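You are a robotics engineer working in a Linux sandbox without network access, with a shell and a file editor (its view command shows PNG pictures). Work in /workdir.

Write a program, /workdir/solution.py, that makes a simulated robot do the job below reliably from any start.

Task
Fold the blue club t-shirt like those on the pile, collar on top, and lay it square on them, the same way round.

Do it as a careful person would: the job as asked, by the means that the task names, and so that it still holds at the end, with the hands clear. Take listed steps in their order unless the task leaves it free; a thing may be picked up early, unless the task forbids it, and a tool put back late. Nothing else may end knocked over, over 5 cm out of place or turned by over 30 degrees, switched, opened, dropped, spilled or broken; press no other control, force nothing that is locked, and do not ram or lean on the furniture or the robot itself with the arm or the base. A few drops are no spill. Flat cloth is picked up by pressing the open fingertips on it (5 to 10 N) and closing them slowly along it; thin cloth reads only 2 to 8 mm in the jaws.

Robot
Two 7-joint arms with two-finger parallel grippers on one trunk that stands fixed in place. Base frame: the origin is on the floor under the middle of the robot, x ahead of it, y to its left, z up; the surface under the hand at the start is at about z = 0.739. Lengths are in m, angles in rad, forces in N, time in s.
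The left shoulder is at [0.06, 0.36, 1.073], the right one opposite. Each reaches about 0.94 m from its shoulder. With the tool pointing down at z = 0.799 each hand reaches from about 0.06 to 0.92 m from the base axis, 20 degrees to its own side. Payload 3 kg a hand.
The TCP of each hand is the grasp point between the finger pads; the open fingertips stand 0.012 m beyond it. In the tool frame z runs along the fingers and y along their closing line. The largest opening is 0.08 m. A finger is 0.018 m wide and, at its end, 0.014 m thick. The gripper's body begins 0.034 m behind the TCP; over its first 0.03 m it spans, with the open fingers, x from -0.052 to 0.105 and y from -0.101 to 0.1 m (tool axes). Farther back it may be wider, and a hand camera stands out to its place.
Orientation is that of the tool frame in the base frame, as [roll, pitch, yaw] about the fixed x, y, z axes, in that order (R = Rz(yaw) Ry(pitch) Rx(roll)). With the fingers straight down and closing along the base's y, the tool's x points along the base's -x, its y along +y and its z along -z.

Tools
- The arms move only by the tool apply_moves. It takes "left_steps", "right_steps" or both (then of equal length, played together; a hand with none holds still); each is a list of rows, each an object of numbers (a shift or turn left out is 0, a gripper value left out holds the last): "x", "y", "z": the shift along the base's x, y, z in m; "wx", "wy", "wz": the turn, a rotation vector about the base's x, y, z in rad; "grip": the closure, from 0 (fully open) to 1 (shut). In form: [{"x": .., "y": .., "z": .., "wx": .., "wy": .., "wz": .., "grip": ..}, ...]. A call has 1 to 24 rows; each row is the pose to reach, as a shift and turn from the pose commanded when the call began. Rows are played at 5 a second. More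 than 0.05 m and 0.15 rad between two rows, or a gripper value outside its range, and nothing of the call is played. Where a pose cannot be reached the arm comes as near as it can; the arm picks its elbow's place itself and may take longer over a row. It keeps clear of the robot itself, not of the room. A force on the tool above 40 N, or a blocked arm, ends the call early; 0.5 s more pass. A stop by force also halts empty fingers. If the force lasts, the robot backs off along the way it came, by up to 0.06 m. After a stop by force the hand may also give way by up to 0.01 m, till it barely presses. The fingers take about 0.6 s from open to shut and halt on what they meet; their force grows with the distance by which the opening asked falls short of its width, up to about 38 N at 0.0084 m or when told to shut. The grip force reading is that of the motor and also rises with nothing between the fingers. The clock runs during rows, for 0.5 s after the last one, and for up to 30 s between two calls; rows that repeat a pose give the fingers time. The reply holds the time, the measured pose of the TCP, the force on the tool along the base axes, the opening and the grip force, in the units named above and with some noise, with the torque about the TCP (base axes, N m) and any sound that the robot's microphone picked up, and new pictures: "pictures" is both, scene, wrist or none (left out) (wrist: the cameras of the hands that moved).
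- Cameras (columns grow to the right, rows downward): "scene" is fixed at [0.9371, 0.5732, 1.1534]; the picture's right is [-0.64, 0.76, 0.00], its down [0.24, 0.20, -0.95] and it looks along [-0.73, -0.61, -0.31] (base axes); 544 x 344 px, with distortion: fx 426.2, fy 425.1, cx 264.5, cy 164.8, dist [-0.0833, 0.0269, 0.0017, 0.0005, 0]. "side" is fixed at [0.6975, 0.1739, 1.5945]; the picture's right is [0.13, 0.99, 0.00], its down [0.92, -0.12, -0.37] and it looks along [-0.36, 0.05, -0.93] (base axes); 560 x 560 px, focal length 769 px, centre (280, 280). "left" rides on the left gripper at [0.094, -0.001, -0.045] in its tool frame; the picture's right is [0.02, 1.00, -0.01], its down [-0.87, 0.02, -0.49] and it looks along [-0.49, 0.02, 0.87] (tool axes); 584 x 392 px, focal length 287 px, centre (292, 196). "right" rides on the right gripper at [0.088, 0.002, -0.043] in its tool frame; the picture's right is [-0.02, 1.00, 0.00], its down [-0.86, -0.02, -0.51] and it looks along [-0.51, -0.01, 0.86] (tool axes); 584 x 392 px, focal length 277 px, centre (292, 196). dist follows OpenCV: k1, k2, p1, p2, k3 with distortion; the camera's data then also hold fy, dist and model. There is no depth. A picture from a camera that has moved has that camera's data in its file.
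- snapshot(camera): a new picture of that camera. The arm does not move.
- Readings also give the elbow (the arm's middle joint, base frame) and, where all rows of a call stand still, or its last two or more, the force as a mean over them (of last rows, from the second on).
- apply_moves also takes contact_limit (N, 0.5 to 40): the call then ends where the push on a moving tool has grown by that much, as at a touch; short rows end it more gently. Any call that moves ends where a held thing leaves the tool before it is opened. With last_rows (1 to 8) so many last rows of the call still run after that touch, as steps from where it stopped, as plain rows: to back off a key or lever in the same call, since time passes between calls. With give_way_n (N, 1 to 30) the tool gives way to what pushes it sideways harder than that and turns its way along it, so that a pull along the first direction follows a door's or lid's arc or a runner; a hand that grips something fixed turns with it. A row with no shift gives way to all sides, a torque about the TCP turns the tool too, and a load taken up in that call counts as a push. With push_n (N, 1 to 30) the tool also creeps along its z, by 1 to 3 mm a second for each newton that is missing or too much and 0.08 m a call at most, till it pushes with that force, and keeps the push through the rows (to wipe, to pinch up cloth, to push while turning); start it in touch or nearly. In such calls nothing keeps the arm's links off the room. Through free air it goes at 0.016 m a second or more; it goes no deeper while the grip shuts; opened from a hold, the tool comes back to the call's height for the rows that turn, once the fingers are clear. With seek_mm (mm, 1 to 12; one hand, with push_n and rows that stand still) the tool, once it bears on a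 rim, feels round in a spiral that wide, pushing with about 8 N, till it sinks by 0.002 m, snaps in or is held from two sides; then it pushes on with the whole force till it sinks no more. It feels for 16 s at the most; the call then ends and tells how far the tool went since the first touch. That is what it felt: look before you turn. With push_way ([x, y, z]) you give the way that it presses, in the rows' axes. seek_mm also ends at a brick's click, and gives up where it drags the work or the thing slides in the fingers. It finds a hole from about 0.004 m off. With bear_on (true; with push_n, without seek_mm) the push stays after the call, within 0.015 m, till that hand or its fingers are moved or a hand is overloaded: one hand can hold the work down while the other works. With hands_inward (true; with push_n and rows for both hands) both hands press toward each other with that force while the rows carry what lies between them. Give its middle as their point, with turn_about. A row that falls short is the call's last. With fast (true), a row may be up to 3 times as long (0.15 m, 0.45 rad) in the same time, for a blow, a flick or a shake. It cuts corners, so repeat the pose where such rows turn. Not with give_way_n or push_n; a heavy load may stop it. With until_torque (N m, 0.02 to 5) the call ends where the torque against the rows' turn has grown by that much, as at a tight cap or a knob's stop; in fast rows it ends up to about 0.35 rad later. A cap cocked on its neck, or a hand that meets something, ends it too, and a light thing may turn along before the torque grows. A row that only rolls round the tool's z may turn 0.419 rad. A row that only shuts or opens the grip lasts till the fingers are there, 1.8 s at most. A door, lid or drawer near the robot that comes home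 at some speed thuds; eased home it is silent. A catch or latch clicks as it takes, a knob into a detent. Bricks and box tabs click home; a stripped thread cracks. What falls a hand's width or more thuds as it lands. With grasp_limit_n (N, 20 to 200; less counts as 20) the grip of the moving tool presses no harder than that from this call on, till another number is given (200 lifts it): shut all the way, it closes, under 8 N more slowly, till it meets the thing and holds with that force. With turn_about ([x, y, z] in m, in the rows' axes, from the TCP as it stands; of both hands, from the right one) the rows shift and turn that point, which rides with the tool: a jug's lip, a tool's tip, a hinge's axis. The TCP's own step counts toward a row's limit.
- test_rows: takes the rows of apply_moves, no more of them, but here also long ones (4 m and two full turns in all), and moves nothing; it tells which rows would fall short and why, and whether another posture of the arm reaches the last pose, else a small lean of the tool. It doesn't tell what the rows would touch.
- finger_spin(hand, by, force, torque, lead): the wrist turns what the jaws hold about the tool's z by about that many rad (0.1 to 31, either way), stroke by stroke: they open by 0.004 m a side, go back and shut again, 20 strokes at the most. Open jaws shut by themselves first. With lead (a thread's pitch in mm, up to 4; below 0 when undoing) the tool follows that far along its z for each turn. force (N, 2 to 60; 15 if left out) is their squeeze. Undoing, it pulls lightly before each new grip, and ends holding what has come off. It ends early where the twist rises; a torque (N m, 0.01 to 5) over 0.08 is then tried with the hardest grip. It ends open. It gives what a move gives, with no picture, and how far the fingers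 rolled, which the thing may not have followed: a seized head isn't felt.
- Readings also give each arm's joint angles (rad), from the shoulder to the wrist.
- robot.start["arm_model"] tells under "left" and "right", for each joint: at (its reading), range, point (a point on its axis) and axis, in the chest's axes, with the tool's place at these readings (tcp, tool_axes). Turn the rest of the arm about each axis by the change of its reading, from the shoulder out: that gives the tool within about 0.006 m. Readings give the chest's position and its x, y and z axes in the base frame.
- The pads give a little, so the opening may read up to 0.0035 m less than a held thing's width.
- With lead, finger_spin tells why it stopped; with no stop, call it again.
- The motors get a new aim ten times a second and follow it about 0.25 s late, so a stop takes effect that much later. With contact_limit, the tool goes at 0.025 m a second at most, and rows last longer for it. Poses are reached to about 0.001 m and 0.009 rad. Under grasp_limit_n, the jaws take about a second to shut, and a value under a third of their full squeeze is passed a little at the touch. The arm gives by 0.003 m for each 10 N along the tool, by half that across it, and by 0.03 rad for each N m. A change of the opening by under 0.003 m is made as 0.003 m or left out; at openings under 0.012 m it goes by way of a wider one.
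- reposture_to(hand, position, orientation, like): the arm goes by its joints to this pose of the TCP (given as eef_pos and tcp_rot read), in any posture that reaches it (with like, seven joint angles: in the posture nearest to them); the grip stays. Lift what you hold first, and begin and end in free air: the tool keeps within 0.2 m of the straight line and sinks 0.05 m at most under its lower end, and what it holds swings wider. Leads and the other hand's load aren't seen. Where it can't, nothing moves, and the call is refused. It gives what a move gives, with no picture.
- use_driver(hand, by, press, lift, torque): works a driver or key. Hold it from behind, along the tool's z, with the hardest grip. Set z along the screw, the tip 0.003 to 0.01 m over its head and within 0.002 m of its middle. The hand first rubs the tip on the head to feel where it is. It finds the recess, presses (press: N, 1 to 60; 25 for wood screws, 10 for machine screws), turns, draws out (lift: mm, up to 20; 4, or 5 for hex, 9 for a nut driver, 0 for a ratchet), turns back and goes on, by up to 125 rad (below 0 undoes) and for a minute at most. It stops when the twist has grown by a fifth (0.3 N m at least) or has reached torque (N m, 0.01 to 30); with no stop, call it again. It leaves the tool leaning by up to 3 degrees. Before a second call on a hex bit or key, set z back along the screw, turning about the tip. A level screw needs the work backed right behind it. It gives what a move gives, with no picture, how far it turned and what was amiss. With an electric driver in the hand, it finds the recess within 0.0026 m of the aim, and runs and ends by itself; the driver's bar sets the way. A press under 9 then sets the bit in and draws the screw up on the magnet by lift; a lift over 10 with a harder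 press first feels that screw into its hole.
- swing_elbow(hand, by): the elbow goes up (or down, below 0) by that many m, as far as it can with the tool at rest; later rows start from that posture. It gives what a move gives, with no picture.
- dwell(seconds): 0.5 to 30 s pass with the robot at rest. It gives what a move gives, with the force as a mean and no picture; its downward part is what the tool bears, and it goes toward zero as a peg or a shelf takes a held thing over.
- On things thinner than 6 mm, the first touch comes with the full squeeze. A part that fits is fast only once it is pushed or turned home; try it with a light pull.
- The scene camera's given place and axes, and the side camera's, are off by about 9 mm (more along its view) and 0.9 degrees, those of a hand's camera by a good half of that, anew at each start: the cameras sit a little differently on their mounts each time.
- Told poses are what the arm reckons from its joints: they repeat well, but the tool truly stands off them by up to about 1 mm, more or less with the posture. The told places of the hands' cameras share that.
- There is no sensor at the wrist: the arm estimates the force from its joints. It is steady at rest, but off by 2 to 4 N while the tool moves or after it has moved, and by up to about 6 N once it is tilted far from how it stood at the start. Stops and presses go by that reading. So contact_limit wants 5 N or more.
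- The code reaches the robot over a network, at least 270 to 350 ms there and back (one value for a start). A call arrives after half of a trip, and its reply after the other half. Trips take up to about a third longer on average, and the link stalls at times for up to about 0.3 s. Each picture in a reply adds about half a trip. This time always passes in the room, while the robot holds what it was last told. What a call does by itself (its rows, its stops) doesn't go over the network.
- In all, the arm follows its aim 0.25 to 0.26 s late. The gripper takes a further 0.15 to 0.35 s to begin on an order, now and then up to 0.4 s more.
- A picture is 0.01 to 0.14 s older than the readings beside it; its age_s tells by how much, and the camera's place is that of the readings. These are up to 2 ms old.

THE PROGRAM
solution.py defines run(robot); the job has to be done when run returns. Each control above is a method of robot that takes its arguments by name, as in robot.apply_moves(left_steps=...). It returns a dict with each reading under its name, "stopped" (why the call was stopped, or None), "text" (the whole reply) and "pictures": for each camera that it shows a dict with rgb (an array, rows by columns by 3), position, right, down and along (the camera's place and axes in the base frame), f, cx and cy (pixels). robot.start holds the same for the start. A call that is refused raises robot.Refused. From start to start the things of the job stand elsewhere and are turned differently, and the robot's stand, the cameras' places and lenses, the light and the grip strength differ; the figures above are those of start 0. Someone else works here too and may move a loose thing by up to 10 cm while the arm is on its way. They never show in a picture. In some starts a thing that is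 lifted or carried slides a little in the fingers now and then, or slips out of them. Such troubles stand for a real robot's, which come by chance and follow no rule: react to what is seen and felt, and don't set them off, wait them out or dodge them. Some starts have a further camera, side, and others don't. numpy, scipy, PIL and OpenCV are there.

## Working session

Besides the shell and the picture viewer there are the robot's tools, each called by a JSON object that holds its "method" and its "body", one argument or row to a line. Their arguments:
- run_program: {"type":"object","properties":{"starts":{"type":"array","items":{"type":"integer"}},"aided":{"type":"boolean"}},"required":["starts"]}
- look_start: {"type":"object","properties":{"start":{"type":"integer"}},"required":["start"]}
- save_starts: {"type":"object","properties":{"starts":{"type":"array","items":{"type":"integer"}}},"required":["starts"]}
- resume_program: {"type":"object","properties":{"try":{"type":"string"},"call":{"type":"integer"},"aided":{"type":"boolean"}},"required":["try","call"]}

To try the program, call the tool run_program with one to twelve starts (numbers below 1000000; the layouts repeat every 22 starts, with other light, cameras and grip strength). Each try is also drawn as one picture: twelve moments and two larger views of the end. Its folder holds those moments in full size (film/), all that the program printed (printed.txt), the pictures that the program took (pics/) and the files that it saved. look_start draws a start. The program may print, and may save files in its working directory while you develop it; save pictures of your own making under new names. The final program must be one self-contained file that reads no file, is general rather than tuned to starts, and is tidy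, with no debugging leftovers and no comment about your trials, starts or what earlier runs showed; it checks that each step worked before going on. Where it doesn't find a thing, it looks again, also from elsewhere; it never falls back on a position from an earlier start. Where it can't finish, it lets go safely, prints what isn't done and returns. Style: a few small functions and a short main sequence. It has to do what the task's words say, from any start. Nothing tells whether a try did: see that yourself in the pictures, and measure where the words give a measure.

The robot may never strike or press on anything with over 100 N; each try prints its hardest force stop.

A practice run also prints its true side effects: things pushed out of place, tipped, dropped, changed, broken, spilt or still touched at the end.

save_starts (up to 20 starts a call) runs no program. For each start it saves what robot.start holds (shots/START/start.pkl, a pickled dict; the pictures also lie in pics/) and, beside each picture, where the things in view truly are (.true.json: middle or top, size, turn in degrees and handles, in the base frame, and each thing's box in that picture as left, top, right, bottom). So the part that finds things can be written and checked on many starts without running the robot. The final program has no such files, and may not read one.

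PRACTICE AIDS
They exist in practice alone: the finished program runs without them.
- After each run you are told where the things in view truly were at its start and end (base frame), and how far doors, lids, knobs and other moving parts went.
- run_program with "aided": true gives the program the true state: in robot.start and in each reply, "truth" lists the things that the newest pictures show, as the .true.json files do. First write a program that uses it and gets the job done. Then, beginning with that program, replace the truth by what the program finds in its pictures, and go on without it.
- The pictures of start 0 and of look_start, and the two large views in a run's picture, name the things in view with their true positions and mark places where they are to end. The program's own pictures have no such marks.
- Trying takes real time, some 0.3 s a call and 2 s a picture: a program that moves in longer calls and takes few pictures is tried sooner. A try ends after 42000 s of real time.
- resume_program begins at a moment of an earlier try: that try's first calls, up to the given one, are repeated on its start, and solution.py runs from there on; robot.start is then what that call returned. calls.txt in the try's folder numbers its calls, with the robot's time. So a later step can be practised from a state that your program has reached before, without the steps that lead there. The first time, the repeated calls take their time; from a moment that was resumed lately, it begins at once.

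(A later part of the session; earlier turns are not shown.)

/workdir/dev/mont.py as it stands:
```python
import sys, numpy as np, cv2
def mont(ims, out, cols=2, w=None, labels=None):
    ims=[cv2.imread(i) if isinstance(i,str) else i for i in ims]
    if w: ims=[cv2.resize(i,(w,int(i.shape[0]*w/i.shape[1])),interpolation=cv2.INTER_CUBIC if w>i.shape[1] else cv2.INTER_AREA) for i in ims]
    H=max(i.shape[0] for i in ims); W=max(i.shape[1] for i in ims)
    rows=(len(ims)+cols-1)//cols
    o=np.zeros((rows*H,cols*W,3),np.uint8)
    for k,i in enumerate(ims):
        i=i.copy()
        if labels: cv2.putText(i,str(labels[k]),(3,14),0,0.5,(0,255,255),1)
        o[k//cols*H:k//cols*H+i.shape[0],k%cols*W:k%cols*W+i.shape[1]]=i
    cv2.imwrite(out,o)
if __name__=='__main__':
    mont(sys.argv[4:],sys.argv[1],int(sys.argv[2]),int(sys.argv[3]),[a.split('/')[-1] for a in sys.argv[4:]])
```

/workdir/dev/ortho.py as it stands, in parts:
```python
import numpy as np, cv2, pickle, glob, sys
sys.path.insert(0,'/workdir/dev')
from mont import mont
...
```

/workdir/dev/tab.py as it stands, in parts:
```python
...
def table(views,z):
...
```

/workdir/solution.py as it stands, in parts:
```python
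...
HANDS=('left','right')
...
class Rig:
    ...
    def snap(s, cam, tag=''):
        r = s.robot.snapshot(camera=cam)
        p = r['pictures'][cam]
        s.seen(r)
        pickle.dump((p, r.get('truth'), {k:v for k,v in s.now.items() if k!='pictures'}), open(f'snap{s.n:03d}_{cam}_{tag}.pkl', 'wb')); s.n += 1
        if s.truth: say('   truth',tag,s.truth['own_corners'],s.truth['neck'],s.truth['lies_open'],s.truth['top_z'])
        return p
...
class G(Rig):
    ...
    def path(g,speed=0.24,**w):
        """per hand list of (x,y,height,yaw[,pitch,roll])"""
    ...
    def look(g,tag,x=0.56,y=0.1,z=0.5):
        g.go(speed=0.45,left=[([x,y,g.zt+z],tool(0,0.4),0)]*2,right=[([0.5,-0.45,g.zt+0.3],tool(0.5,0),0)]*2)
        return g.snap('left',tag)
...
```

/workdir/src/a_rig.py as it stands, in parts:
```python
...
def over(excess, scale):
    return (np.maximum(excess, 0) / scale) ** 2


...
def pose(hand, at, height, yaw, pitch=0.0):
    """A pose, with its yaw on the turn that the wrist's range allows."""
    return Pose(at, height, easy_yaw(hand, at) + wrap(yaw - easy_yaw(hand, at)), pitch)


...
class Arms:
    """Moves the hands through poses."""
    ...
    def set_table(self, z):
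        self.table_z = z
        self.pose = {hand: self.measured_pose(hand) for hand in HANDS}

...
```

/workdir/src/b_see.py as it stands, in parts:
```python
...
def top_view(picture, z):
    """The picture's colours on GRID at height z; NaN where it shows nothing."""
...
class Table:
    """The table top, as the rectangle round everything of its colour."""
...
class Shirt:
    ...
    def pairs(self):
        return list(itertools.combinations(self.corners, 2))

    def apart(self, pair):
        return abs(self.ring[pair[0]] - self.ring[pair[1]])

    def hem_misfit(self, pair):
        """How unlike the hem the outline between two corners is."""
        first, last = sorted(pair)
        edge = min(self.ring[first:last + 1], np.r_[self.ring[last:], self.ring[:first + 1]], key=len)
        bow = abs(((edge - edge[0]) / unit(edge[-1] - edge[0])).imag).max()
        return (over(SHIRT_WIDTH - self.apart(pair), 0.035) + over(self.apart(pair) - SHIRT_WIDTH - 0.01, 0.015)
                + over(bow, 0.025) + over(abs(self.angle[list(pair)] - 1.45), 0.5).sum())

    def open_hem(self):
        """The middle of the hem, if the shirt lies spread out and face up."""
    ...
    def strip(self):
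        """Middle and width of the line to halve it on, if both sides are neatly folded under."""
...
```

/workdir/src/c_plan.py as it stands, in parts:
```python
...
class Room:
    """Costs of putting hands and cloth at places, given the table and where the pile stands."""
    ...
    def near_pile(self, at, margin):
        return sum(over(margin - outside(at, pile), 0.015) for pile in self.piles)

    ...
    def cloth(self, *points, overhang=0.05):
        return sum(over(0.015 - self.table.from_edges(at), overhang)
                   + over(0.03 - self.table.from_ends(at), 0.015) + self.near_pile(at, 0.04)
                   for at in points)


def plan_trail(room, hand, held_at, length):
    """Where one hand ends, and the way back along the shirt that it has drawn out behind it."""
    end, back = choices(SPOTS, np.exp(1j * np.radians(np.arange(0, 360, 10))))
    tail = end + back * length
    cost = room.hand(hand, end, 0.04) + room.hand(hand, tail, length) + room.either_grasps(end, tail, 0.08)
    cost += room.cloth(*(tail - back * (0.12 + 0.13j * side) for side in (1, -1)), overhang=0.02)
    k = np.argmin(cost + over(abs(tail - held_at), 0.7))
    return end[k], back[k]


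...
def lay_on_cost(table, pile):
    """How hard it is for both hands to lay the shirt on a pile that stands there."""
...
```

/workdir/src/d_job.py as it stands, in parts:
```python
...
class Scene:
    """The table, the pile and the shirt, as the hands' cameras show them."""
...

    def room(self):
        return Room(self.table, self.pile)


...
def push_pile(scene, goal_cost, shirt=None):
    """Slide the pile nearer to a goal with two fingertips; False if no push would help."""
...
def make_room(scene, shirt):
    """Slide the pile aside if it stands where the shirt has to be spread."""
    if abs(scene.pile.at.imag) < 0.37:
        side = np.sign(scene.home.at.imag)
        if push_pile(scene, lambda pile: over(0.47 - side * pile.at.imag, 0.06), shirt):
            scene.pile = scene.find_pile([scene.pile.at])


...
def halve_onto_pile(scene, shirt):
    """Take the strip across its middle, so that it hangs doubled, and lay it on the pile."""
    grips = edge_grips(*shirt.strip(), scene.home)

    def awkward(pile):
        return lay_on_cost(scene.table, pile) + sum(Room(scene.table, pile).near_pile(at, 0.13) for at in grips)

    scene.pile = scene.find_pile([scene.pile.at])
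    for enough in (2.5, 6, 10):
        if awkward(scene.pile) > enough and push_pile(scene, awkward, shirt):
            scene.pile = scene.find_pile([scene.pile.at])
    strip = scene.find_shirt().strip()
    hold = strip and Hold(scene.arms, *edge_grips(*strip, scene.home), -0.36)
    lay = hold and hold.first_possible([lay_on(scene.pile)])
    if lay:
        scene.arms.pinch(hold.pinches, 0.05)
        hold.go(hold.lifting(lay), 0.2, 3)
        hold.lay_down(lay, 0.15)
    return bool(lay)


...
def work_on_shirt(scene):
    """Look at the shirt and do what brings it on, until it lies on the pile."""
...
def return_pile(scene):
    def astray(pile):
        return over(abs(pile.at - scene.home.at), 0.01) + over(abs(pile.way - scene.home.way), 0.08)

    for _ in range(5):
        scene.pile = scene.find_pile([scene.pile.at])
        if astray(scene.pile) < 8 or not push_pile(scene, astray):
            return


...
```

View /workdir/v/m.png

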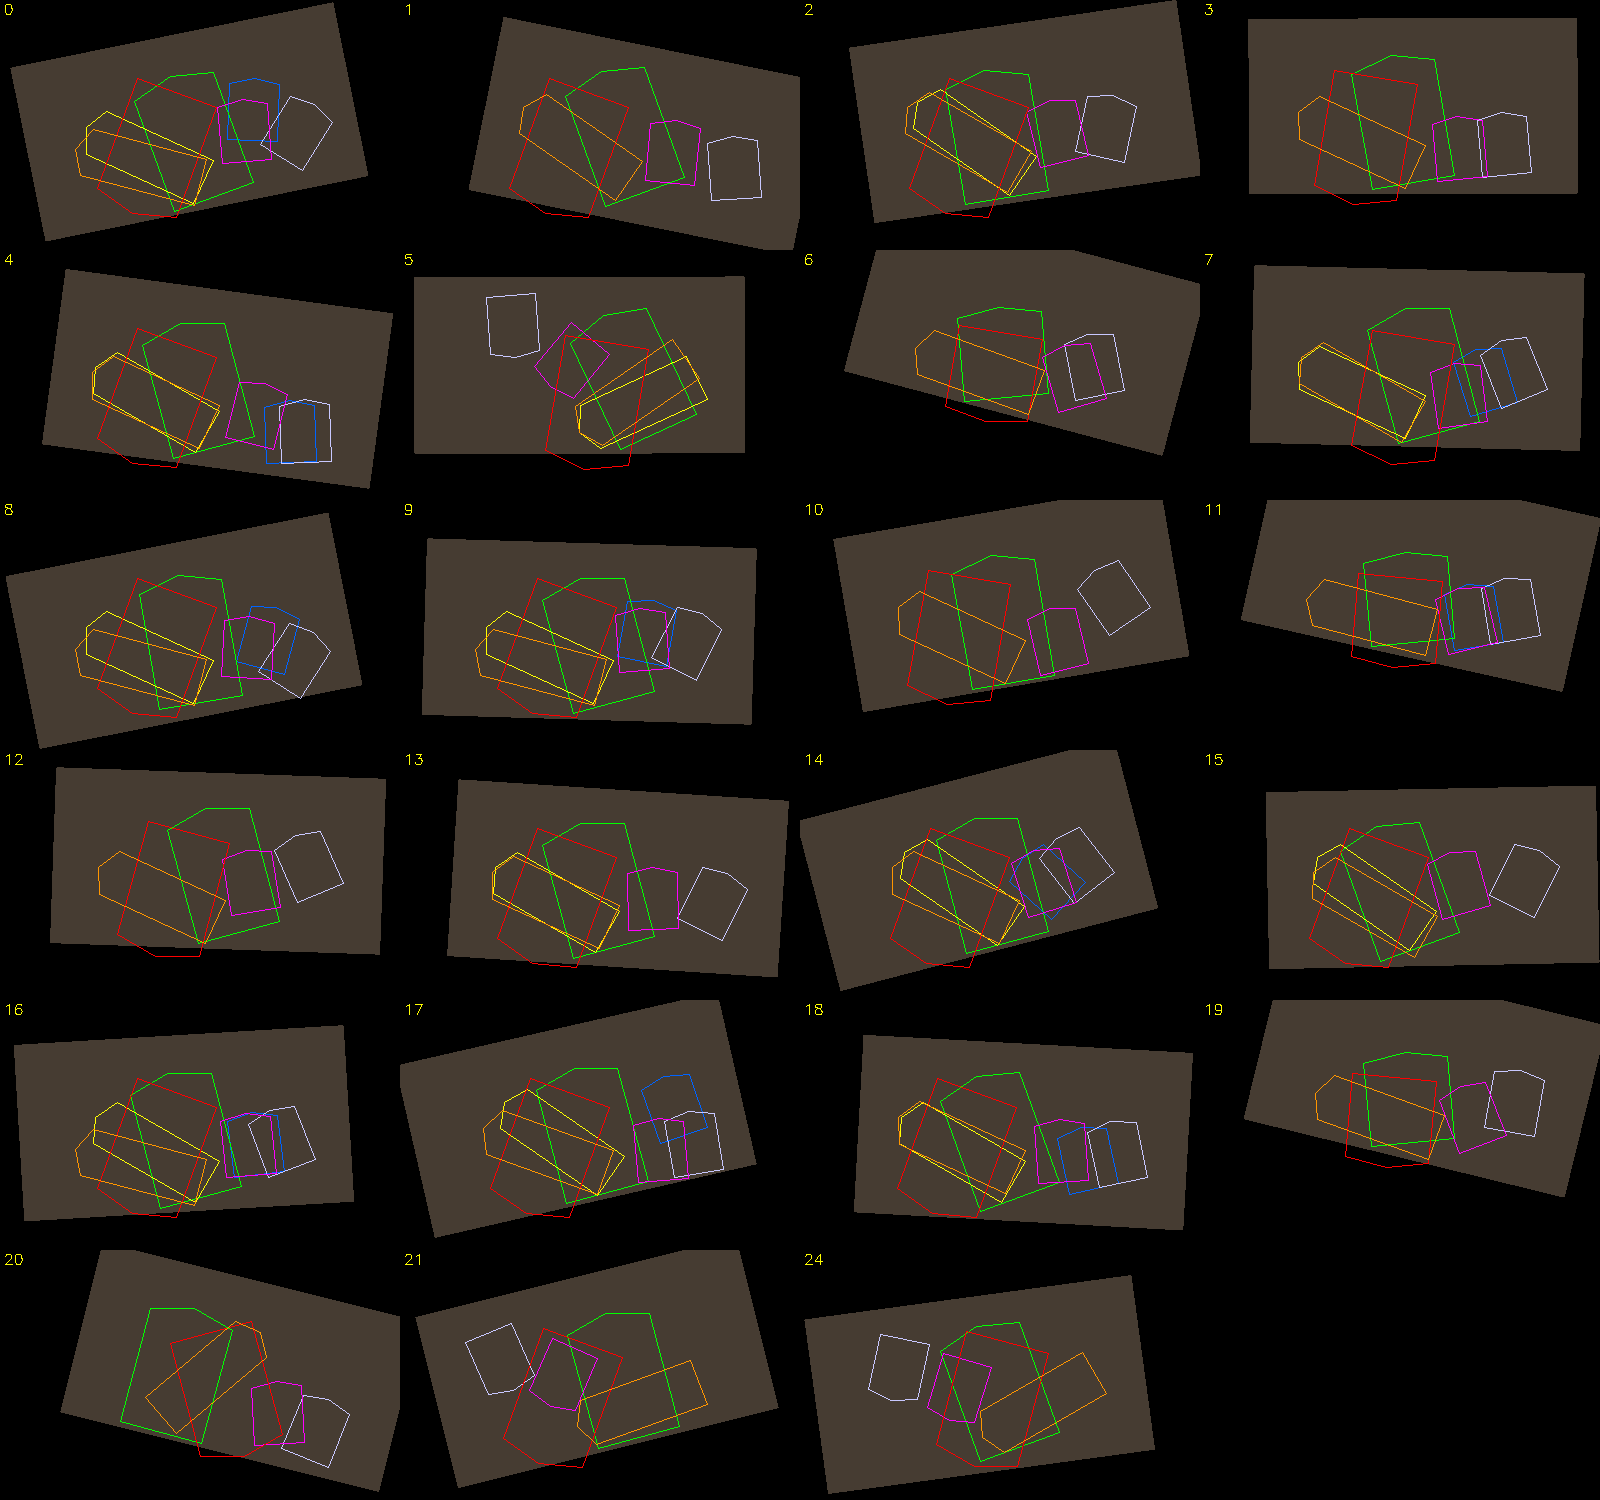

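```bash
cd /workdir && python3 - <<'F'
d=open('src/d_job.py').read()
d=d.replace('''        return lay_on_cost(scene.table, pile) + sum(Room(scene.table, pile).near_pile(at, 0.13) for at in grips)
''','''        return lay_on_cost(scene.table, pile) + sum(Room(scene.table, pile).near_pile(at, 0.13) for at in grips)

    def cost(pile):
        return awkward(pile) + scene.astray(pile) / 300
''').replace("push_pile(scene, awkward, shirt)","push_pile(scene, cost, shirt)")
d=d.replace('''    def astray(pile):
        return over(abs(pile.at - scene.home.at), 0.01) + over(abs(pile.way - scene.home.way), 0.08)

''','').replace("if astray(scene.pile) < 8 or not push_pile(scene, astray)","if scene.astray(scene.pile) < 8 or not push_pile(scene, scene.astray)")
d=d.replace('''    def room(self):''','''    def astray(self, pile):
        return over(abs(pile.at - self.home.at), 0.01) + over(abs(pile.way - self.home.way), 0.08)

    def room(self):''')
d=d.replace("over(0.47 - side * pile.at.imag, 0.06), shirt)","over(0.47 - side * pile.at.imag, 0.06) + scene.astray(pile) / 1000, shirt)")
open('src/d_job.py','w').write(d)
F
cat > dev/harness.py <<'F'


# ================= development harness
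import time as _time, pickle as _pickle, traceback as _tb, base64 as _b64, zlib as _zlib
_LOG=open('log.txt','w'); _T0=_time.time(); _S=dict(n=0,t=0,k=0,truth=None,scene=None,pic=None)
def _f(x):
    if isinstance(x,(complex,np.complexfloating)): return '(%.3f,%.3f)'%(x.real,x.imag)
    if isinstance(x,(float,np.floating)): return '%.3f'%x
    if isinstance(x,Place): return 'P[%s %.0f]'%(_f(x.at),np.degrees(np.angle(x.way)))
    if isinstance(x,Lay): return 'Lay[%s line %.0f back %.0f %s]'%(_f(x.at),np.degrees(np.angle(x.line/1j)),np.degrees(np.angle(x.back)),_f(x.path[0]))
    if isinstance(x,(list,tuple)): return '['+' '.join(map(_f,x))+']'
    if isinstance(x,dict): return '{'+' '.join(str(k)[0]+':'+_f(v) for k,v in x.items())+'}'
    return str(x)
def print(*a): _LOG.write('%3d %5.0fs %4.0fw '%(_S['n'],_S['t'],_time.time()-_T0)+' '.join(map(_f,a))+'\n'); _LOG.flush()
class _Robot:
    def __init__(s,r): s.r=r; s.start=r.start; s.Refused=r.Refused
    def __getattr__(s,name):
        def call(**kw):
            _S['n']+=1
            try: r=getattr(s.r,name)(**kw)
            except s.r.Refused as e: print('REFUSED',name,str(e)[:200]); raise
            _S['t']=r.get('t',_S['t'])
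            if r.get('truth'): _S['truth']=r['truth']
            if r.get('stopped'): print('   stopped:',r['stopped'][:150])
            for l in r['text'].split('\n'):
                if 'fall short' in l or 'out of reach' in l: print('   short:',name,l[:260])
            return r
        return call
def _wrap(owner,name,show):
    get=(lambda:globals()[name]) if owner is None else (lambda:getattr(owner,name))
    fn=get()
    def w(*a,**k):
        if owner is None: print('>',name)
        try: r=fn(*a,**k)
        except Trouble:
            if name=='pinch': show(None,*a)
            raise
        show(r,*a); return r
    if owner is None: globals()[name]=w
    else: setattr(owner,name,w)
def _state():
    s=_S['scene']
    if hasattr(s,'shirt_at'): _pickle.dump(dict(errors=s.errors,table=s.table.__dict__,pile=tuple(s.pile),home=tuple(s.home),shirt_at=s.shirt_at,z=s.arms.table_z),open('state%03d.pkl'%_S['n'],'wb'))
def _pic(r,s,*a): _S['pic']=r; _S['scene']=s
def _save(tag,**k):
    s=_S['scene']; _pickle.dump(dict(pic=_S['pic'],truth=_S['truth'],z=s.arms.table_z,table=s.table.__dict__,pile=tuple(getattr(s,'pile',())),**k),open('look%03d_%s.pkl'%(_S['n'],tag),'wb')); _state()
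def _shirt(r,s):
    t=[t for t in _S['truth'] or [] if 'own_corners' in t]
    print('SHIRT',r.middle,'area',r.area,'up',r.face_up,'hem',min([r.hem_misfit(p) for p in r.pairs()]+[99.]),'long',max([r.apart(p) for p in r.pairs()]+[0.]),'open',r.open_hem(),'strip',r.strip(),t and t[0]['lies_open']); _save('shirt',at=r.middle,corners=r.ring[r.corners])
def _pile(r,s,*a):
    print('PILE',r,'true',[Place(complex(*t['centre'][:2]),np.exp(1j*np.radians(t['yaw']+90))) for t in _S['truth'] or [] if t['name'].startswith('fold')],'z',s.arms.table_z); s.pile=r; _save('pile',at=r.at)
def _hands(a): return {h:[a.reading[h+'_width']*1000,a.reading[h+'_grasp_force']] for h in HANDS}
def _side(a,tag):
    if SIDE_PICS: cv2.imwrite('side%03d_%s.png'%(_S['n'],tag),a.robot.snapshot(camera='scene')['pictures']['scene']['rgb'][...,::-1])
SIDE_PICS=True
_wrap(Scene,'picture_of',_pic); _wrap(Scene,'find_shirt',_shirt); _wrap(Scene,'find_pile',_pile)
_wrap(Arms,'pinch',lambda r,a,p,*o:print('  pinch',p,_hands(a),[a.pose[h].height-0.015 for h in p]))
_wrap(Hold,'first_possible',lambda r,h,l:print('  lay',r,'span',h.span))
_wrap(Hold,'tauten',lambda r,h,l:(print('  taut',h.span,_hands(h.arms)),_side(h.arms,'hang')))
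for _n in ('push_pile','draw_out','spread','fold_sides','halve_onto_pile','put_down'): _wrap(None,_n,lambda r,*a:print('  =',r))
_run=run
def _resumed(robot,blob,n):
    d=_pickle.loads(_zlib.decompress(_b64.b64decode(blob))); _S['n']=n
    arms=Arms(robot); arms.set_table(d['z']); s=Scene.__new__(Scene); s.arms=arms; s.errors=d['errors']
    s.table=Table.__new__(Table); s.table.__dict__=d['table']; s.pile=Place(*d['pile']); s.home=Place(*d['home']); s.shirt_at=d['shirt_at']; return s
def run(robot):
    try: main(_Robot(robot))
    except Exception: print(_tb.format_exc())
    print('END')
def main(robot): _run(robot)
F
cat > dev/build.py <<'F'
import sys,base64,zlib
src=''.join(open(f'/workdir/src/{f}.py').read() for f in ('a_rig','b_see','c_plan','d_job'))
a=sys.argv[1:]
if a[:1]!=['final']:
    src+=open('/workdir/dev/harness.py').read()
    if len(a)>=2:
        blob=base64.b64encode(zlib.compress(open(f'/workdir/runs/{a[0]}/state{int(a[1]):03d}.pkl','rb').read())).decode()
        src+=f"def main(robot): experiment(_resumed(robot,{blob!r},{int(a[1])}))\ndef experiment(scene): work_on_shirt(scene); return_pile(scene)\n"
    if len(a) in (1,3): src+=open(a[-1]).read()
open('/workdir/solution.py','w').write(src); compile(src,'s','exec')
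F
cat > dev/looks.py <<'F'
import sys,glob,pickle,re
sys.path.insert(0,'/workdir/dev')
from mont import mont
exec(''.join(open(f'/workdir/src/{f}.py').read() for f in ('a_rig','b_see')))
# usage: looks.py cols px halfsize files...
cols,px,half=int(sys.argv[1]),int(sys.argv[2]),float(sys.argv[3]); ims=[];lab=[]
for f in sys.argv[4:]:
    d=pickle.load(open(f,'rb')); s=np.linspace(half,-half,px); GRID=d['at']+np.add.outer(s,1j*s)
    im=np.nan_to_num(top_view(d['pic'],d['z']+(0.008 if 'shirt' in f else 0.042))).astype('u1')[...,::-1].copy()
    P=lambda z:(int((half-(z-d['at']).imag)/2/half*px),int((half-(z-d['at']).real)/2/half*px))
    for c in d.get('corners',[]): cv2.circle(im,P(c),1,(255,255,255),-1)
    for t in d['truth'] or []:
        if 'own_corners' in t:
            for q,c in zip(t['own_corners']+[t['neck']],[(0,0,255),(0,0,255),(0,255,0),(0,255,0),(0,255,255)]): cv2.circle(im,P(complex(*q[:2])),3,c,1)
            if 'pile' in f: cv2.polylines(im,[np.array([P(complex(*q[:2])) for q in t['corners']])],True,(255,255,255),1)
        elif 'pile' in f and t['name'].startswith('fold'):
            cv2.polylines(im,[np.array([P(complex(*t['centre'][:2])+np.exp(1j*np.radians(t['yaw']))*(a*.1075+b*.122j)) for a,b in ((1,1),(1,-1),(-1,-1),(-1,1))])],True,(255,0,255),1)
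    ims.append(im); lab.append(re.sub(r'.*start(\d+)/look(\d+).*',r'\1:\2',f))
mont(ims,'/workdir/v/m.png',cols,None,lab)
F
python3 dev/build.py && python3 -m pyflakes solution.py 2>&1 | head; grep -c . runs/018_start13/calls.txt; grep test_rows runs/018_start13/calls.txt
cat > dev/mock.py <<'F'
# kinematic mock: checks code paths and row limits, renders a synthetic table
import pickle,sys,os
os.makedirs('/tmp/mock',exist_ok=True); src=open('/workdir/solution.py').read(); os.chdir('/tmp/mock'); exec(src); SIDE_PICS=False
class R:
    class Refused(Exception): pass
    def __init__(s):
        s.start=pickle.load(open('/workdir/runs/017_start13/start.pkl','rb')); s.now={k:v for k,v in s.start.items() if k not in('pictures','truth')}; s.now['stopped']=None; s.now['text']=''
    def apply_moves(s,fast=False,push_n=None,contact_limit=None,**st):
        n=dict(s.now)
        for k,rows in st.items():
            h=k[:-6]; assert 1<=len(rows)<=24
            v=np.array([[0]*6]+[[r.get(c,0) for c in ('x','y','z','wx','wy','wz')] for r in rows]); Q=Rotation.from_rotvec(v[:,3:]); m=3 if fast else 1
            if np.linalg.norm(np.diff(v[:,:3],axis=0),axis=1).max()>0.05*m or (Q[1:]*Q[:-1].inv()).magnitude().max()>0.15*m: raise s.Refused('too long')
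            n[h+'_eef_pos']=np.array(n[h+'_eef_pos'])+v[-1,:3]; n[h+'_tcp_rot']=(Q[-1]*Rotation.from_euler('xyz',n[h+'_tcp_rot'])).as_euler('xyz')
            n[h+'_force']=[0,0,8 if push_n else 0]
            if push_n: n[h+'_eef_pos'][2]=0.75
            if 'grip' in rows[-1]: n[h+'_width']=max(0.003,0.08*(1-rows[-1]['grip']))
        n['t']+=len(rows)*.2+.85; s.now=n; return n
    def test_rows(s,**k): return dict(text='')
    def snapshot(s,camera): return dict(text='',pictures={camera:pics.pop(0)})
import glob
L=lambda f:pickle.load(open(f,'rb'))[0]
sv=[L(f) for f in sorted(glob.glob('/workdir/runs/017_start13/snap*'))]; P=sv[5]; g=lambda p:L(glob.glob('/workdir/runs/'+p)[0])
st=g('009*/snap*flatstrip*')
pics=sv+[P,sv[4],g('005_start13/snap*strip1*'),g('005_start15/snap*flat*'),g('005_start2/snap*tri*'),g('005_start12/snap*flat*'),g('009*/snap001*'),st,P,P,P,P,st]+[P]*9
run(R()); sys.stdout.write(open('log.txt').read())
F
python3 dev/mock.py
```

```text
python3.13: No module named pyflakes
60
 14    17s    1w PILE P[(0.531,-0.449) -27] true [] z 0.738
 16    19s    1w SHIRT (0.586,-0.017) area 0.031 up False hem 12.074 long 0.254 open None strip None []
 22    31s    1w   pinch {r:[(0.693,-0.023) 0.028 1.275 0.000]} {l:[80.000 0.000] r:[3.000 0.000]} [0.012]
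 22    31s    1w > draw_out
 25    41s    1w   = [(0.780,-0.500)]
 27    44s    1w SHIRT (0.566,-0.028) area 0.055 up False hem 4.214 long 0.384 open None strip None []
 33    56s    1w   pinch {l:[(0.575,0.123) 0.028 -1.217 0.000]} {l:[3.000 0.000] r:[80.000 0.000]} [0.012]
 33    56s    1w > draw_out
 36    67s    2w   = [(0.380,-0.250)]
 38    70s    2w SHIRT (0.719,-0.094) area 0.050 up False hem 99.000 long 0.511 open None strip None []
 38    70s    2w > spread
 39    70s    2w   lay Lay[(0.780,0.000) line 0 back 180 [0.401 0.491]] span 0.478
 44    80s    2w   pinch {l:[(0.754,0.147) 0.028 -1.620 -0.120] r:[(0.730,-0.337) 0.028 1.521 -0.120]} {l:[3.000 0.000] r:[3.000 0.000]} [0.012 0.012]
 49    88s    2w   taut 0.560 {l:[3.000 0.000] r:[3.000 0.000]}
 50    88s    2w   lay Lay[(0.400,0.050) line -5 back -5 [0.330 0.420]] span 0.560
 53    98s    2w   = [(0.424,0.329) (0.376,-0.229)]
 55   101s    2w SHIRT (0.576,-0.027) area 0.066 up True hem 3.133 long 0.417 open None strip None []
 61   113s    2w   pinch {l:[(0.472,0.120) 0.028 -1.314 0.000]} {l:[3.000 0.000] r:[80.000 0.000]} [0.012]
 61   113s    2w > draw_out
 64   123s    2w   = [(0.380,-0.250)]
 68   127s    2w SHIRT (0.582,0.163) area 0.159 up True hem 1.792 long 0.534 open P[(0.428,0.331) -45] strip None []
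 68   127s    2w > fold_sides
 69   127s    3w   lay Lay[(0.499,0.027) line 50 back 50 [-0.035 0.385]] span 0.396
 74   138s    3w   pinch {l:[(0.381,0.244) 0.028 -0.816 0.000] r:[(0.652,-0.044) 0.028 2.326 0.000]} {l:[3.000 0.000] r:[3.000 0.000]} [0.012 0.012]
 76   143s    3w   taut 0.397 {l:[3.000 0.000] r:[3.000 0.000]}
 79   153s    3w   = True
 81   157s    3w SHIRT (0.557,0.036) area 0.086 up True hem 19.922 long 0.484 open None strip [P[(0.560,0.049) -91] 0.189] []
 81   157s    3w > halve_onto_pile
 83   159s    3w PILE P[(0.531,-0.449) -27] true [] z 0.738
 83   159s    3w > push_pile
 90   174s    3w   = True
 94   180s    3w PILE P[(0.531,-0.449) -27] true [] z 0.738
 94   180s    3w > push_pile
101   195s    3w   = True
107   203s    4w PILE P[(0.531,-0.449) -27] true [] z 0.738
107   203s    4w > push_pile
114   217s    4w   = True
118   224s    4w PILE P[(0.531,-0.449) -27] true [] z 0.738
120   227s    4w SHIRT (0.574,0.004) area 0.033 up False hem 14.475 long 0.257 open None strip None []
120   227s    4w   = False
126   239s    4w   pinch {l:[(0.618,0.262) 0.028 -0.960 0.000]} {l:[3.000 0.000] r:[80.000 0.000]} [0.012]
126   239s    4w > draw_out
129   249s    4w   = [(0.400,-0.225)]
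131   252s    4w SHIRT (0.574,0.004) area 0.033 up False hem 14.475 long 0.257 open None strip None []
137   264s    4w   pinch {l:[(0.477,0.067) 0.028 -1.398 0.000]} {l:[3.000 0.000] r:[80.000 0.000]} [0.012]
137   264s    4w > draw_out
140   274s    4w   = [(0.400,0.425)]
142   278s    4w SHIRT (0.574,0.004) area 0.033 up False hem 14.475 long 0.257 open None strip None []
148   290s    4w   pinch {r:[(0.675,-0.024) 0.028 1.286 0.000]} {l:[80.000 0.000] r:[3.000 0.000]} [0.012]
148   290s    4w > draw_out
151   301s    4w   = [(0.780,-0.500)]
153   304s    4w SHIRT (0.578,-0.009) area 0.031 up False hem 15.886 long 0.248 open None strip None []
159   316s    4w   pinch {l:[(0.486,0.052) 0.028 -1.412 0.000]} {l:[3.000 0.000] r:[80.000 0.000]} [0.012]
159   316s    4w > draw_out
162   326s    4w   = [(0.400,0.425)]
164   330s    4w SHIRT (0.574,0.004) area 0.033 up False hem 14.475 long 0.257 open None strip None []
170   343s    5w   pinch {r:[(0.675,-0.024) 0.028 1.286 0.000]} {l:[80.000 0.000] r:[3.000 0.000]} [0.012]
170   343s    5w > draw_out
173   353s    5w   = [(0.780,-0.500)]
175   356s    5w SHIRT (0.578,-0.009) area 0.031 up False hem 15.886 long 0.248 open None strip None []
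181   368s    5w   pinch {l:[(0.486,0.052) 0.028 -1.412 0.000]} {l:[3.000 0.000] r:[80.000 0.000]} [0.012]
181   368s    5w > draw_out
184   379s    5w   = [(0.400,0.425)]
186   382s    5w Traceback (most recent call last):
  File "<string>", line 1131, in run
  File "<string>", line 1134, in main
  File "<string>", line 1060, in run
  File "<string>", line 1030, in work_on_shirt
  File "<string>", line 1098, in w
  File "<string>", line 852, in find_shirt
  File "<string>", line 1098, in w
  File "<string>", line 833, in picture_of
  File "<string>", line 804, in snapshot
  File "<string>", line 1084, in call
  File "/workdir/dev/mock.py", line 20, in snapshot
    def snapshot(s,camera): return dict(text='',pictures={camera:pics.pop(0)})
                                                                 ~~~~~~~~^^^
IndexError: pop from empty list

186   382s    5w END
```

```bash
cd /workdir && python3 - <<'F'
c=open('src/c_plan.py').read()
c=c.replace('''    cost += room.cloth(*(tail - back * (0.12 + 0.13j * side) for side in (1, -1)), overhang=0.02)
''','''    cost += room.cloth(*(end + back * (x + 1j * y) for x in (0.1, 0.3, 0.5) for y in (-0.13, 0.13)), overhang=0.03)
''')
open('src/c_plan.py','w').write(c)
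h=open('dev/harness.py').read()
h=h.replace("            _S['n']+=1\n","            _S['n']+=1\n            if _time.time()-_T0>WALL and name=='snapshot': raise RuntimeError('wall limit')\n").replace("SIDE_PICS=True","SIDE_PICS=True; WALL=2400")
open('dev/harness.py','w').write(h)
F
python3 dev/build.py
```

```text
(no output)
```

{"method": "run_program", "body": {
  "starts": [13,0,3,11,21,9],
  "aided": true
}}

```text
start 13: the program ran to its end; ended at 329 s after 160 calls; force stops 0; side effects: none; picture: runs/019_start13/film.png
truly, at the start (base frame, m): blue club t-shirt middle [0.581, -0.019, 0.767], its own corners (two of the hem, then the upper outer ends) [[0.501, -0.023, 0.739], [0.579, -0.049, 0.742], [0.596, -0.104, 0.738], [0.501, 0.049, 0.738]], the middle of its top edge [0.683, -0.011, 0.746], 18% lying open; folded club t-shirt middle [0.533, -0.449, 0.768], turned -116.0 degrees; folded club t-shirt middle [0.539, -0.456, 0.747], turned -119.0 degrees
truly, at the end (base frame, m): blue club t-shirt middle [0.418, 0.237, 0.778], its own corners (two of the hem, then the upper outer ends) [[0.373, 0.272, 0.739], [0.492, 0.273, 0.74], [0.416, 0.199, 0.835], [0.372, 0.2, 0.738]], the middle of its top edge [0.465, 0.193, 0.739], 13% lying open; folded club t-shirt middle [0.533, -0.449, 0.768], turned -116.0 degrees; folded club t-shirt middle [0.539, -0.456, 0.747], turned -119.0 degrees

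start 0: the program ran to its end; ended at 440 s after 195 calls; force stops 1, the hardest at 57 N; side effects: club pile was pushed out of place; picture: runs/019_start0/film.png
truly, at the start (base frame, m): blue club t-shirt middle [0.573, 0.074, 0.769], its own corners (two of the hem, then the upper outer ends) [[0.498, 0.045, 0.741], [0.581, 0.044, 0.744], [0.613, -0.003, 0.74], [0.476, 0.114, 0.74]], the middle of its top edge [0.668, 0.111, 0.748], 18% lying open; folded club t-shirt middle [0.701, -0.213, 0.77], turned -92.0 degrees; folded club t-shirt middle [0.711, -0.225, 0.749], turned -94.0 degrees
truly, at the end (base frame, m): blue club t-shirt middle [0.485, -0.055, 0.745], its own corners (two of the hem, then the upper outer ends) [[0.372, -0.251, 0.759], [0.621, -0.077, 0.755], [0.445, 0.195, 0.755], [0.676, -0.187, 0.741]], the middle of its top edge [0.59, 0.084, 0.741], 58% lying open; folded club t-shirt middle [0.602, -0.391, 0.77], turned -126.0 degrees; folded club t-shirt middle [0.611, -0.397, 0.749], turned -126.0 degrees

start 3: the program ran to its end; ended at 94 s after 40 calls; force stops 0; side effects: none; picture: runs/019_start3/film.png
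truly, at the start (base frame, m): blue club t-shirt middle [0.656, -0.022, 0.766], its own corners (two of the hem, then the upper outer ends) [[0.59, 0.024, 0.737], [0.635, -0.045, 0.74], [0.614, -0.098, 0.737], [0.635, 0.08, 0.737]], the middle of its top edge [0.74, -0.08, 0.745], 18% lying open; folded club t-shirt middle [0.563, -0.418, 0.767], turned -85.0 degrees; folded club t-shirt middle [0.577, -0.421, 0.746], turned -88.0 degrees
truly, at the end (base frame, m): blue club t-shirt middle [0.588, 0.083, 0.749], its own corners (two of the hem, then the upper outer ends) [[0.476, 0.272, 0.796], [0.646, 0.13, 0.742], [0.725, -0.104, 0.761], [0.596, -0.008, 0.759]], the middle of its top edge [0.716, -0.043, 0.748], 31% lying open; folded club t-shirt middle [0.563, -0.418, 0.767], turned -85.0 degrees; folded club t-shirt middle [0.577, -0.421, 0.746], turned -88.0 degrees

start 11: the program ran to its end; ended at 416 s after 191 calls; force stops 3, the hardest at 47 N; side effects: club pile was pushed out of place; club tee is still touched; picture: runs/019_start11/film.png
truly, at the start (base frame, m): blue club t-shirt middle [0.856, -0.018, 0.772], its own corners (two of the hem, then the upper outer ends) [[0.793, 0.031, 0.744], [0.834, -0.04, 0.747], [0.811, -0.092, 0.743], [0.841, 0.086, 0.743]], the middle of its top edge [0.937, -0.08, 0.752], 18% lying open; folded club t-shirt middle [0.676, -0.295, 0.773], turned -80.0 degrees; folded club t-shirt middle [0.688, -0.298, 0.753], turned -82.0 degrees
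truly, at the end (base frame, m): blue club t-shirt middle [0.524, 0.034, 1.04], its own corners (two of the hem, then the upper outer ends) [[0.535, 0.241, 1.273], [0.501, -0.136, 1.256], [0.48, -0.135, 0.894], [0.527, 0.236, 0.915]], the middle of its top edge [0.496, 0.019, 0.82], 11% lying open

start 21: the program ran to its end; ended at 67 s after 32 calls; force stops 0; side effects: none; picture: runs/019_start21/film.png
truly, at the start (base frame, m): blue club t-shirt middle [0.823, -0.007, 0.762], its own corners (two of the hem, then the upper outer ends) [[0.902, -0.022, 0.734], [0.832, 0.022, 0.737], [0.829, 0.079, 0.733], [0.884, -0.092, 0.733]], the middle of its top edge [0.722, 0.011, 0.741], 18% lying open; folded club t-shirt middle [0.714, 0.4, 0.763], turned 113.0 degrees; folded club t-shirt middle [0.701, 0.396, 0.742], turned 110.0 degrees
truly, at the end (base frame, m): blue club t-shirt middle [0.555, -0.193, 0.752], its own corners (two of the hem, then the upper outer ends) [[0.655, 0.007, 0.747], [0.689, -0.037, 0.74], [0.531, -0.129, 0.736], [0.52, -0.185, 0.733]], the middle of its top edge [0.421, -0.315, 0.741], 25% lying open

start 9: the program ran to its end; ended at 29 s after 17 calls; force stops 0; side effects: none; picture: runs/019_start9/film.png
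truly, at the start (base frame, m): blue club t-shirt middle [0.497, 0.12, 0.763], its own corners (two of the hem, then the upper outer ends) [[0.436, 0.172, 0.735], [0.475, 0.099, 0.738], [0.45, 0.048, 0.734], [0.485, 0.224, 0.734]], the middle of its top edge [0.576, 0.055, 0.742], 18% lying open; folded club t-shirt middle [0.615, -0.188, 0.764], turned -101.0 degrees; folded club t-shirt middle [0.623, -0.204, 0.743], turned -104.0 degrees
truly, at the end (base frame, m): blue club t-shirt middle [0.497, 0.12, 0.763], its own corners (two of the hem, then the upper outer ends) [[0.436, 0.172, 0.735], [0.475, 0.099, 0.738], [0.45, 0.048, 0.734], [0.485, 0.224, 0.734]], the middle of its top edge [0.576, 0.055, 0.742], 18% lying open; folded club t-shirt middle [0.615, -0.188, 0.764], turned -101.0 degrees
```

```bash
cd /workdir; for s in 9 21 3 13; do echo "=== $s"; cut -c1-250 runs/019_start$s/log.txt | grep -v '^    '; done; python3 dev/looks.py 8 200 0.36 runs/019_start{13,0,11,3,21}/look*shirt.pkl
```

```text
=== 9
 16    27s   19w Not done: the fingertips met nothing
 17    29s   21w END
=== 21
 18    30s   23w PILE P[(0.715,0.402) -159] true [P[(0.714,0.400) -157] P[(0.701,0.396) -160]] z 0.732
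 20    34s   26w SHIRT (0.830,-0.008) area 0.029 up False hem 14.731 long 0.238 open None strip None 0.180
 27    51s  156w   pinch {l:[(0.732,0.036) 0.028 -1.235 0.000]} {l:[7.000 31.900] r:[80.100 0.200]} [0.020]
 27    51s  156w > draw_out
 30    63s  320w   = [(0.460,-0.275)]
 31    64s  326w    short: apply_moves right hand out of reach, approached as far as the arm can: row 2 (row 2: the arm would meet the other arm; short by 0.004 m and 0.017 rad)
 31    64s  326w Not done: an arm fell short
 32    67s  327w END
=== 3
 15    23s   18w PILE P[(0.563,-0.419) 3] true [P[(0.563,-0.418) 5] P[(0.577,-0.421) 2]] z 0.737
 17    27s   20w SHIRT (0.652,-0.018) area 0.029 up False hem 13.494 long 0.241 open None strip None 0.180
 23    47s  207w   pinch {r:[(0.723,-0.097) 0.028 1.163 0.000]} {l:[79.900 0.000] r:[4.000 36.800]} [0.024]
 23    47s  207w > draw_out
 26    57s  320w   = [(0.460,0.250)]
 28    61s  325w SHIRT (0.558,0.125) area 0.049 up False hem 6.375 long 0.379 open None strip None 0.290
 35    78s  413w   pinch {r:[(0.664,-0.015) 0.028 1.305 0.000]} {l:[79.900 0.100] r:[4.000 33.000]} [0.016]
 35    78s  413w > draw_out
 38    90s  517w   = [(0.460,0.275)]
 39    91s  525w    short: apply_moves right hand out of reach, approached as far as the arm can: row 2 (row 2: the arm would meet the other arm; short by 0.014 m and 0.0 rad)
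 39    91s  525w Not done: an arm fell short
 40    94s  526w END
=== 13
 16    25s   21w PILE P[(0.532,-0.449) -28] true [P[(0.533,-0.449) -26] P[(0.539,-0.456) -29]] z 0.738
 18    29s   23w SHIRT (0.576,-0.016) area 0.029 up False hem 13.229 long 0.241 open None strip None 0.180
 25    47s  169w   pinch {l:[(0.484,0.047) 0.028 -1.422 0.000]} {l:[4.200 38.500] r:[80.100 0.000]} [0.019]
 25    47s  169w > draw_out
 28    58s  304w   = [(0.440,0.425)]
 30    62s  312w SHIRT (0.478,0.189) area 0.058 up False hem 3.048 long 0.483 open None strip None 0.330
 36    76s  394w   pinch {r:[(0.528,-0.008) 0.028 1.429 0.000]} {l:[79.800 0.100] r:[4.400 37.400]} [0.016]
 36    76s  394w > draw_out
 39    88s  495w   = [(0.800,-0.400)]
 41    91s  498w SHIRT (0.721,-0.150) area 0.076 up False hem 45.391 long 0.555 open None strip None 0.430
 41    91s  498w > spread
 42    91s  499w   lay Lay[(0.380,0.000) line 0 back 0 [0.363 0.453]] span 0.517
 48   105s  577w   pinch {l:[(0.636,0.093) 0.028 -1.222 -0.120] r:[(0.815,-0.400) 0.028 1.920 -0.120]} {l:[3.600 36.100] r:[3.400 33.300]} [0.015 0.014]
 51   110s  620w   taut 0.560 {l:[3.600 36.600] r:[3.100 33.100]}
 53   110s  626w   lay Lay[(0.400,0.050) line -5 back -5 [0.330 0.420]] span 0.560
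 56   120s  699w   = [(0.424,0.329) (0.376,-0.229)]
 58   123s  702w SHIRT (0.514,0.049) area 0.115 up True hem 5.990 long 0.554 open None strip None 0.650
 58   123s  702w > spread
 59   123s  703w   lay Lay[(0.780,0.000) line 0 back 180 [0.401 0.491]] span 0.478
 66   140s  797w   pinch {l:[(0.408,0.310) 0.028 -0.980 -0.120] r:[(0.677,-0.092) 0.028 2.162 -0.120]} {l:[3.900 34.500] r:[3.100 38.000]} [0.013 0.015]
 70   148s  866w   taut 0.539 {l:[3.900 34.600] r:[3.100 36.800]}
 72   148s  877w   lay Lay[(0.400,0.025) line -5 back -5 [0.341 0.431]] span 0.539
 75   160s 1010w   = [(0.423,0.293) (0.377,-0.243)]
 77   164s 1013w SHIRT (0.545,0.034) area 0.129 up False hem 0.368 long 0.573 open None strip None 0.730
 77   164s 1013w > spread
 78   164s 1014w   lay Lay[(0.380,-0.050) line 20 back 20 [0.438 0.528]] span 0.308
 83   181s 1126w   pinch {l:[(0.739,0.145) 0.028 -1.765 -0.120] r:[(0.678,-0.164) 0.028 1.377 -0.120]} {l:[3.400 38.200] r:[3.900 32.200]} [0.015 0.014]
 85   186s 1169w   taut 0.310 {l:[3.400 37.500] r:[3.600 32.000]}
 88   195s 1229w   = [(0.327,0.096) (0.433,-0.196)]
 92   201s 1237w SHIRT (0.557,0.012) area 0.157 up True hem 0.920 long 0.552 open P[(0.343,-0.060) 19] strip None 0.880
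 92   201s 1237w > fold_sides
 93   201s 1238w   lay Lay[(0.622,0.128) line -30 back 150 [-0.035 0.385]] span 0.399
 99   216s 1298w   pinch {l:[(0.771,-0.001) 0.028 -2.883 0.150] r:[(0.401,-0.140) 0.028 0.359 0.000]} {l:[3.100 26.000] r:[3.400 28.300]} [0.015 0.014]
100   220s 1335w   taut 0.399 {l:[3.100 25.400] r:[3.400 28.500]}
104   230s 1410w   = True
106   234s 1414w SHIRT (0.553,0.168) area 0.089 up True hem 17.281 long 0.490 open None strip [P[(0.548,0.172) 60] 0.187] 0.510
106   234s 1414w > halve_onto_pile
108   238s 1417w PILE P[(0.532,-0.449) -28] true [P[(0.533,-0.449) -26] P[(0.539,-0.456) -29]] z 0.738
108   238s 1417w > push_pile
110   240s 1419w    short: test_rows right hand would fall short: row 3, 4, 5, 6, 7, 8, 9, 10 (row 3: joint 2, 7 at its end (1 is at the shoulder); short by 0.023 m and 1.449 rad; another posture of the arm reaches the last pose)
112   241s 1421w    short: test_rows right hand would fall short: row 3, 4, 5, 6, 7, 8, 9, 10 (row 3: joint 2, 7 at its end (1 is at the shoulder); short by 0.023 m and 1.449 rad; another posture of the arm reaches the last pose)
114   243s 1422w    short: test_rows right hand would fall short: row 3, 4, 5, 6, 7, 8, 9, 10, 11 (row 3: joint 2, 7 at its end (1 is at the shoulder); short by 0.023 m and 1.449 rad; another posture of the arm reaches the last pose)
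116   245s 1424w    short: test_rows right hand would fall short: row 3, 4, 5, 6, 7, 8, 9, 10 (row 3: joint 2, 7 at its end (1 is at the shoulder); short by 0.023 m and 1.449 rad; another posture of the arm reaches the last pose)
116   245s 1424w   = False
116   245s 1424w > push_pile
118   246s 1426w    short: test_rows right hand would fall short: row 3, 4, 5, 6, 7, 8, 9, 10 (row 3: joint 2, 7 at its end (1 is at the shoulder); short by 0.023 m and 1.449 rad; another posture of the arm reaches the last pose)
120   248s 1427w    short: test_rows right hand would fall short: row 3, 4, 5, 6, 7, 8, 9, 10 (row 3: joint 2, 7 at its end (1 is at the shoulder); short by 0.023 m and 1.449 rad; another posture of the arm reaches the last pose)
122   250s 1429w    short: test_rows right hand would fall short: row 3, 4, 5, 6, 7, 8, 9, 10, 11 (row 3: joint 2, 7 at its end (1 is at the shoulder); short by 0.023 m and 1.449 rad; another posture of the arm reaches the last pose)
124   252s 1430w    short: test_rows right hand would fall short: row 3, 4, 5, 6, 7, 8, 9, 10 (row 3: joint 2, 7 at its end (1 is at the shoulder); short by 0.023 m and 1.449 rad; another posture of the arm reaches the last pose)
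124   252s 1430w   = False
124   252s 1430w > push_pile
126   253s 1432w    short: test_rows right hand would fall short: row 3, 4, 5, 6, 7, 8, 9, 10 (row 3: joint 2, 7 at its end (1 is at the shoulder); short by 0.023 m and 1.449 rad; another posture of the arm reaches the last pose)
128   255s 1433w    short: test_rows right hand would fall short: row 3, 4, 5, 6, 7, 8, 9, 10 (row 3: joint 2, 7 at its end (1 is at the shoulder); short by 0.023 m and 1.449 rad; another posture of the arm reaches the last pose)
130   257s 1435w    short: test_rows right hand would fall short: row 3, 4, 5, 6, 7, 8, 9, 10, 11 (row 3: joint 2, 7 at its end (1 is at the shoulder); short by 0.023 m and 1.449 rad; another posture of the arm reaches the last pose)
132   259s 1437w    short: test_rows right hand would fall short: row 3, 4, 5, 6, 7, 8, 9, 10 (row 3: joint 2, 7 at its end (1 is at the shoulder); short by 0.023 m and 1.449 rad; another posture of the arm reaches the last pose)
132   259s 1437w   = False
134   262s 1439w SHIRT (0.552,0.168) area 0.089 up True hem 17.333 long 0.487 open None strip [P[(0.548,0.171) 60] 0.187] 0.510
135   262s 1440w    short: test_rows left hand would fall short: row 9, 10, 11, 12, 13, 14, 15, 16, 17 (row 9: the arm is stretched; short by 0.007 m and 0.052 rad; another posture of the arm reaches the last pose)
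135   262s 1440w   lay None span 0.147
135   262s 1440w   = False
142   278s 1550w   pinch {l:[(0.379,0.023) 0.028 -1.597 0.000]} {l:[4.700 24.000] r:[79.800 0.000]} [0.016]
142   278s 1550w > draw_out
145   293s 1697w   = [(0.520,0.425)]
147   296s 1703w SHIRT (0.464,0.199) area 0.062 up False hem 5.906 long 0.495 open None strip None 0.360
154   313s 1778w   pinch {r:[(0.388,-0.001) 0.028 1.616 0.000]} {l:[79.600 0.100] r:[3.400 27.800]} [0.014]
154   313s 1778w > draw_out
156   318s 1816w    short: apply_moves right hand out of reach, approached as far as the arm can: row 2 (row 2: the arm would meet the other arm; short by 0.016 m and 0.052 rad)
156   318s 1816w Trying again: an arm fell short
156   318s 1816w > put_down
158   321s 1830w > draw_out
159   326s 1860w    short: apply_moves right hand out of reach, approached as far as the arm can: row 9 (row 9: the arm would meet the other arm; short by 0.051 m and 0.017 rad)
159   326s 1860w Not done: an arm fell short
160   329s 1883w END
```

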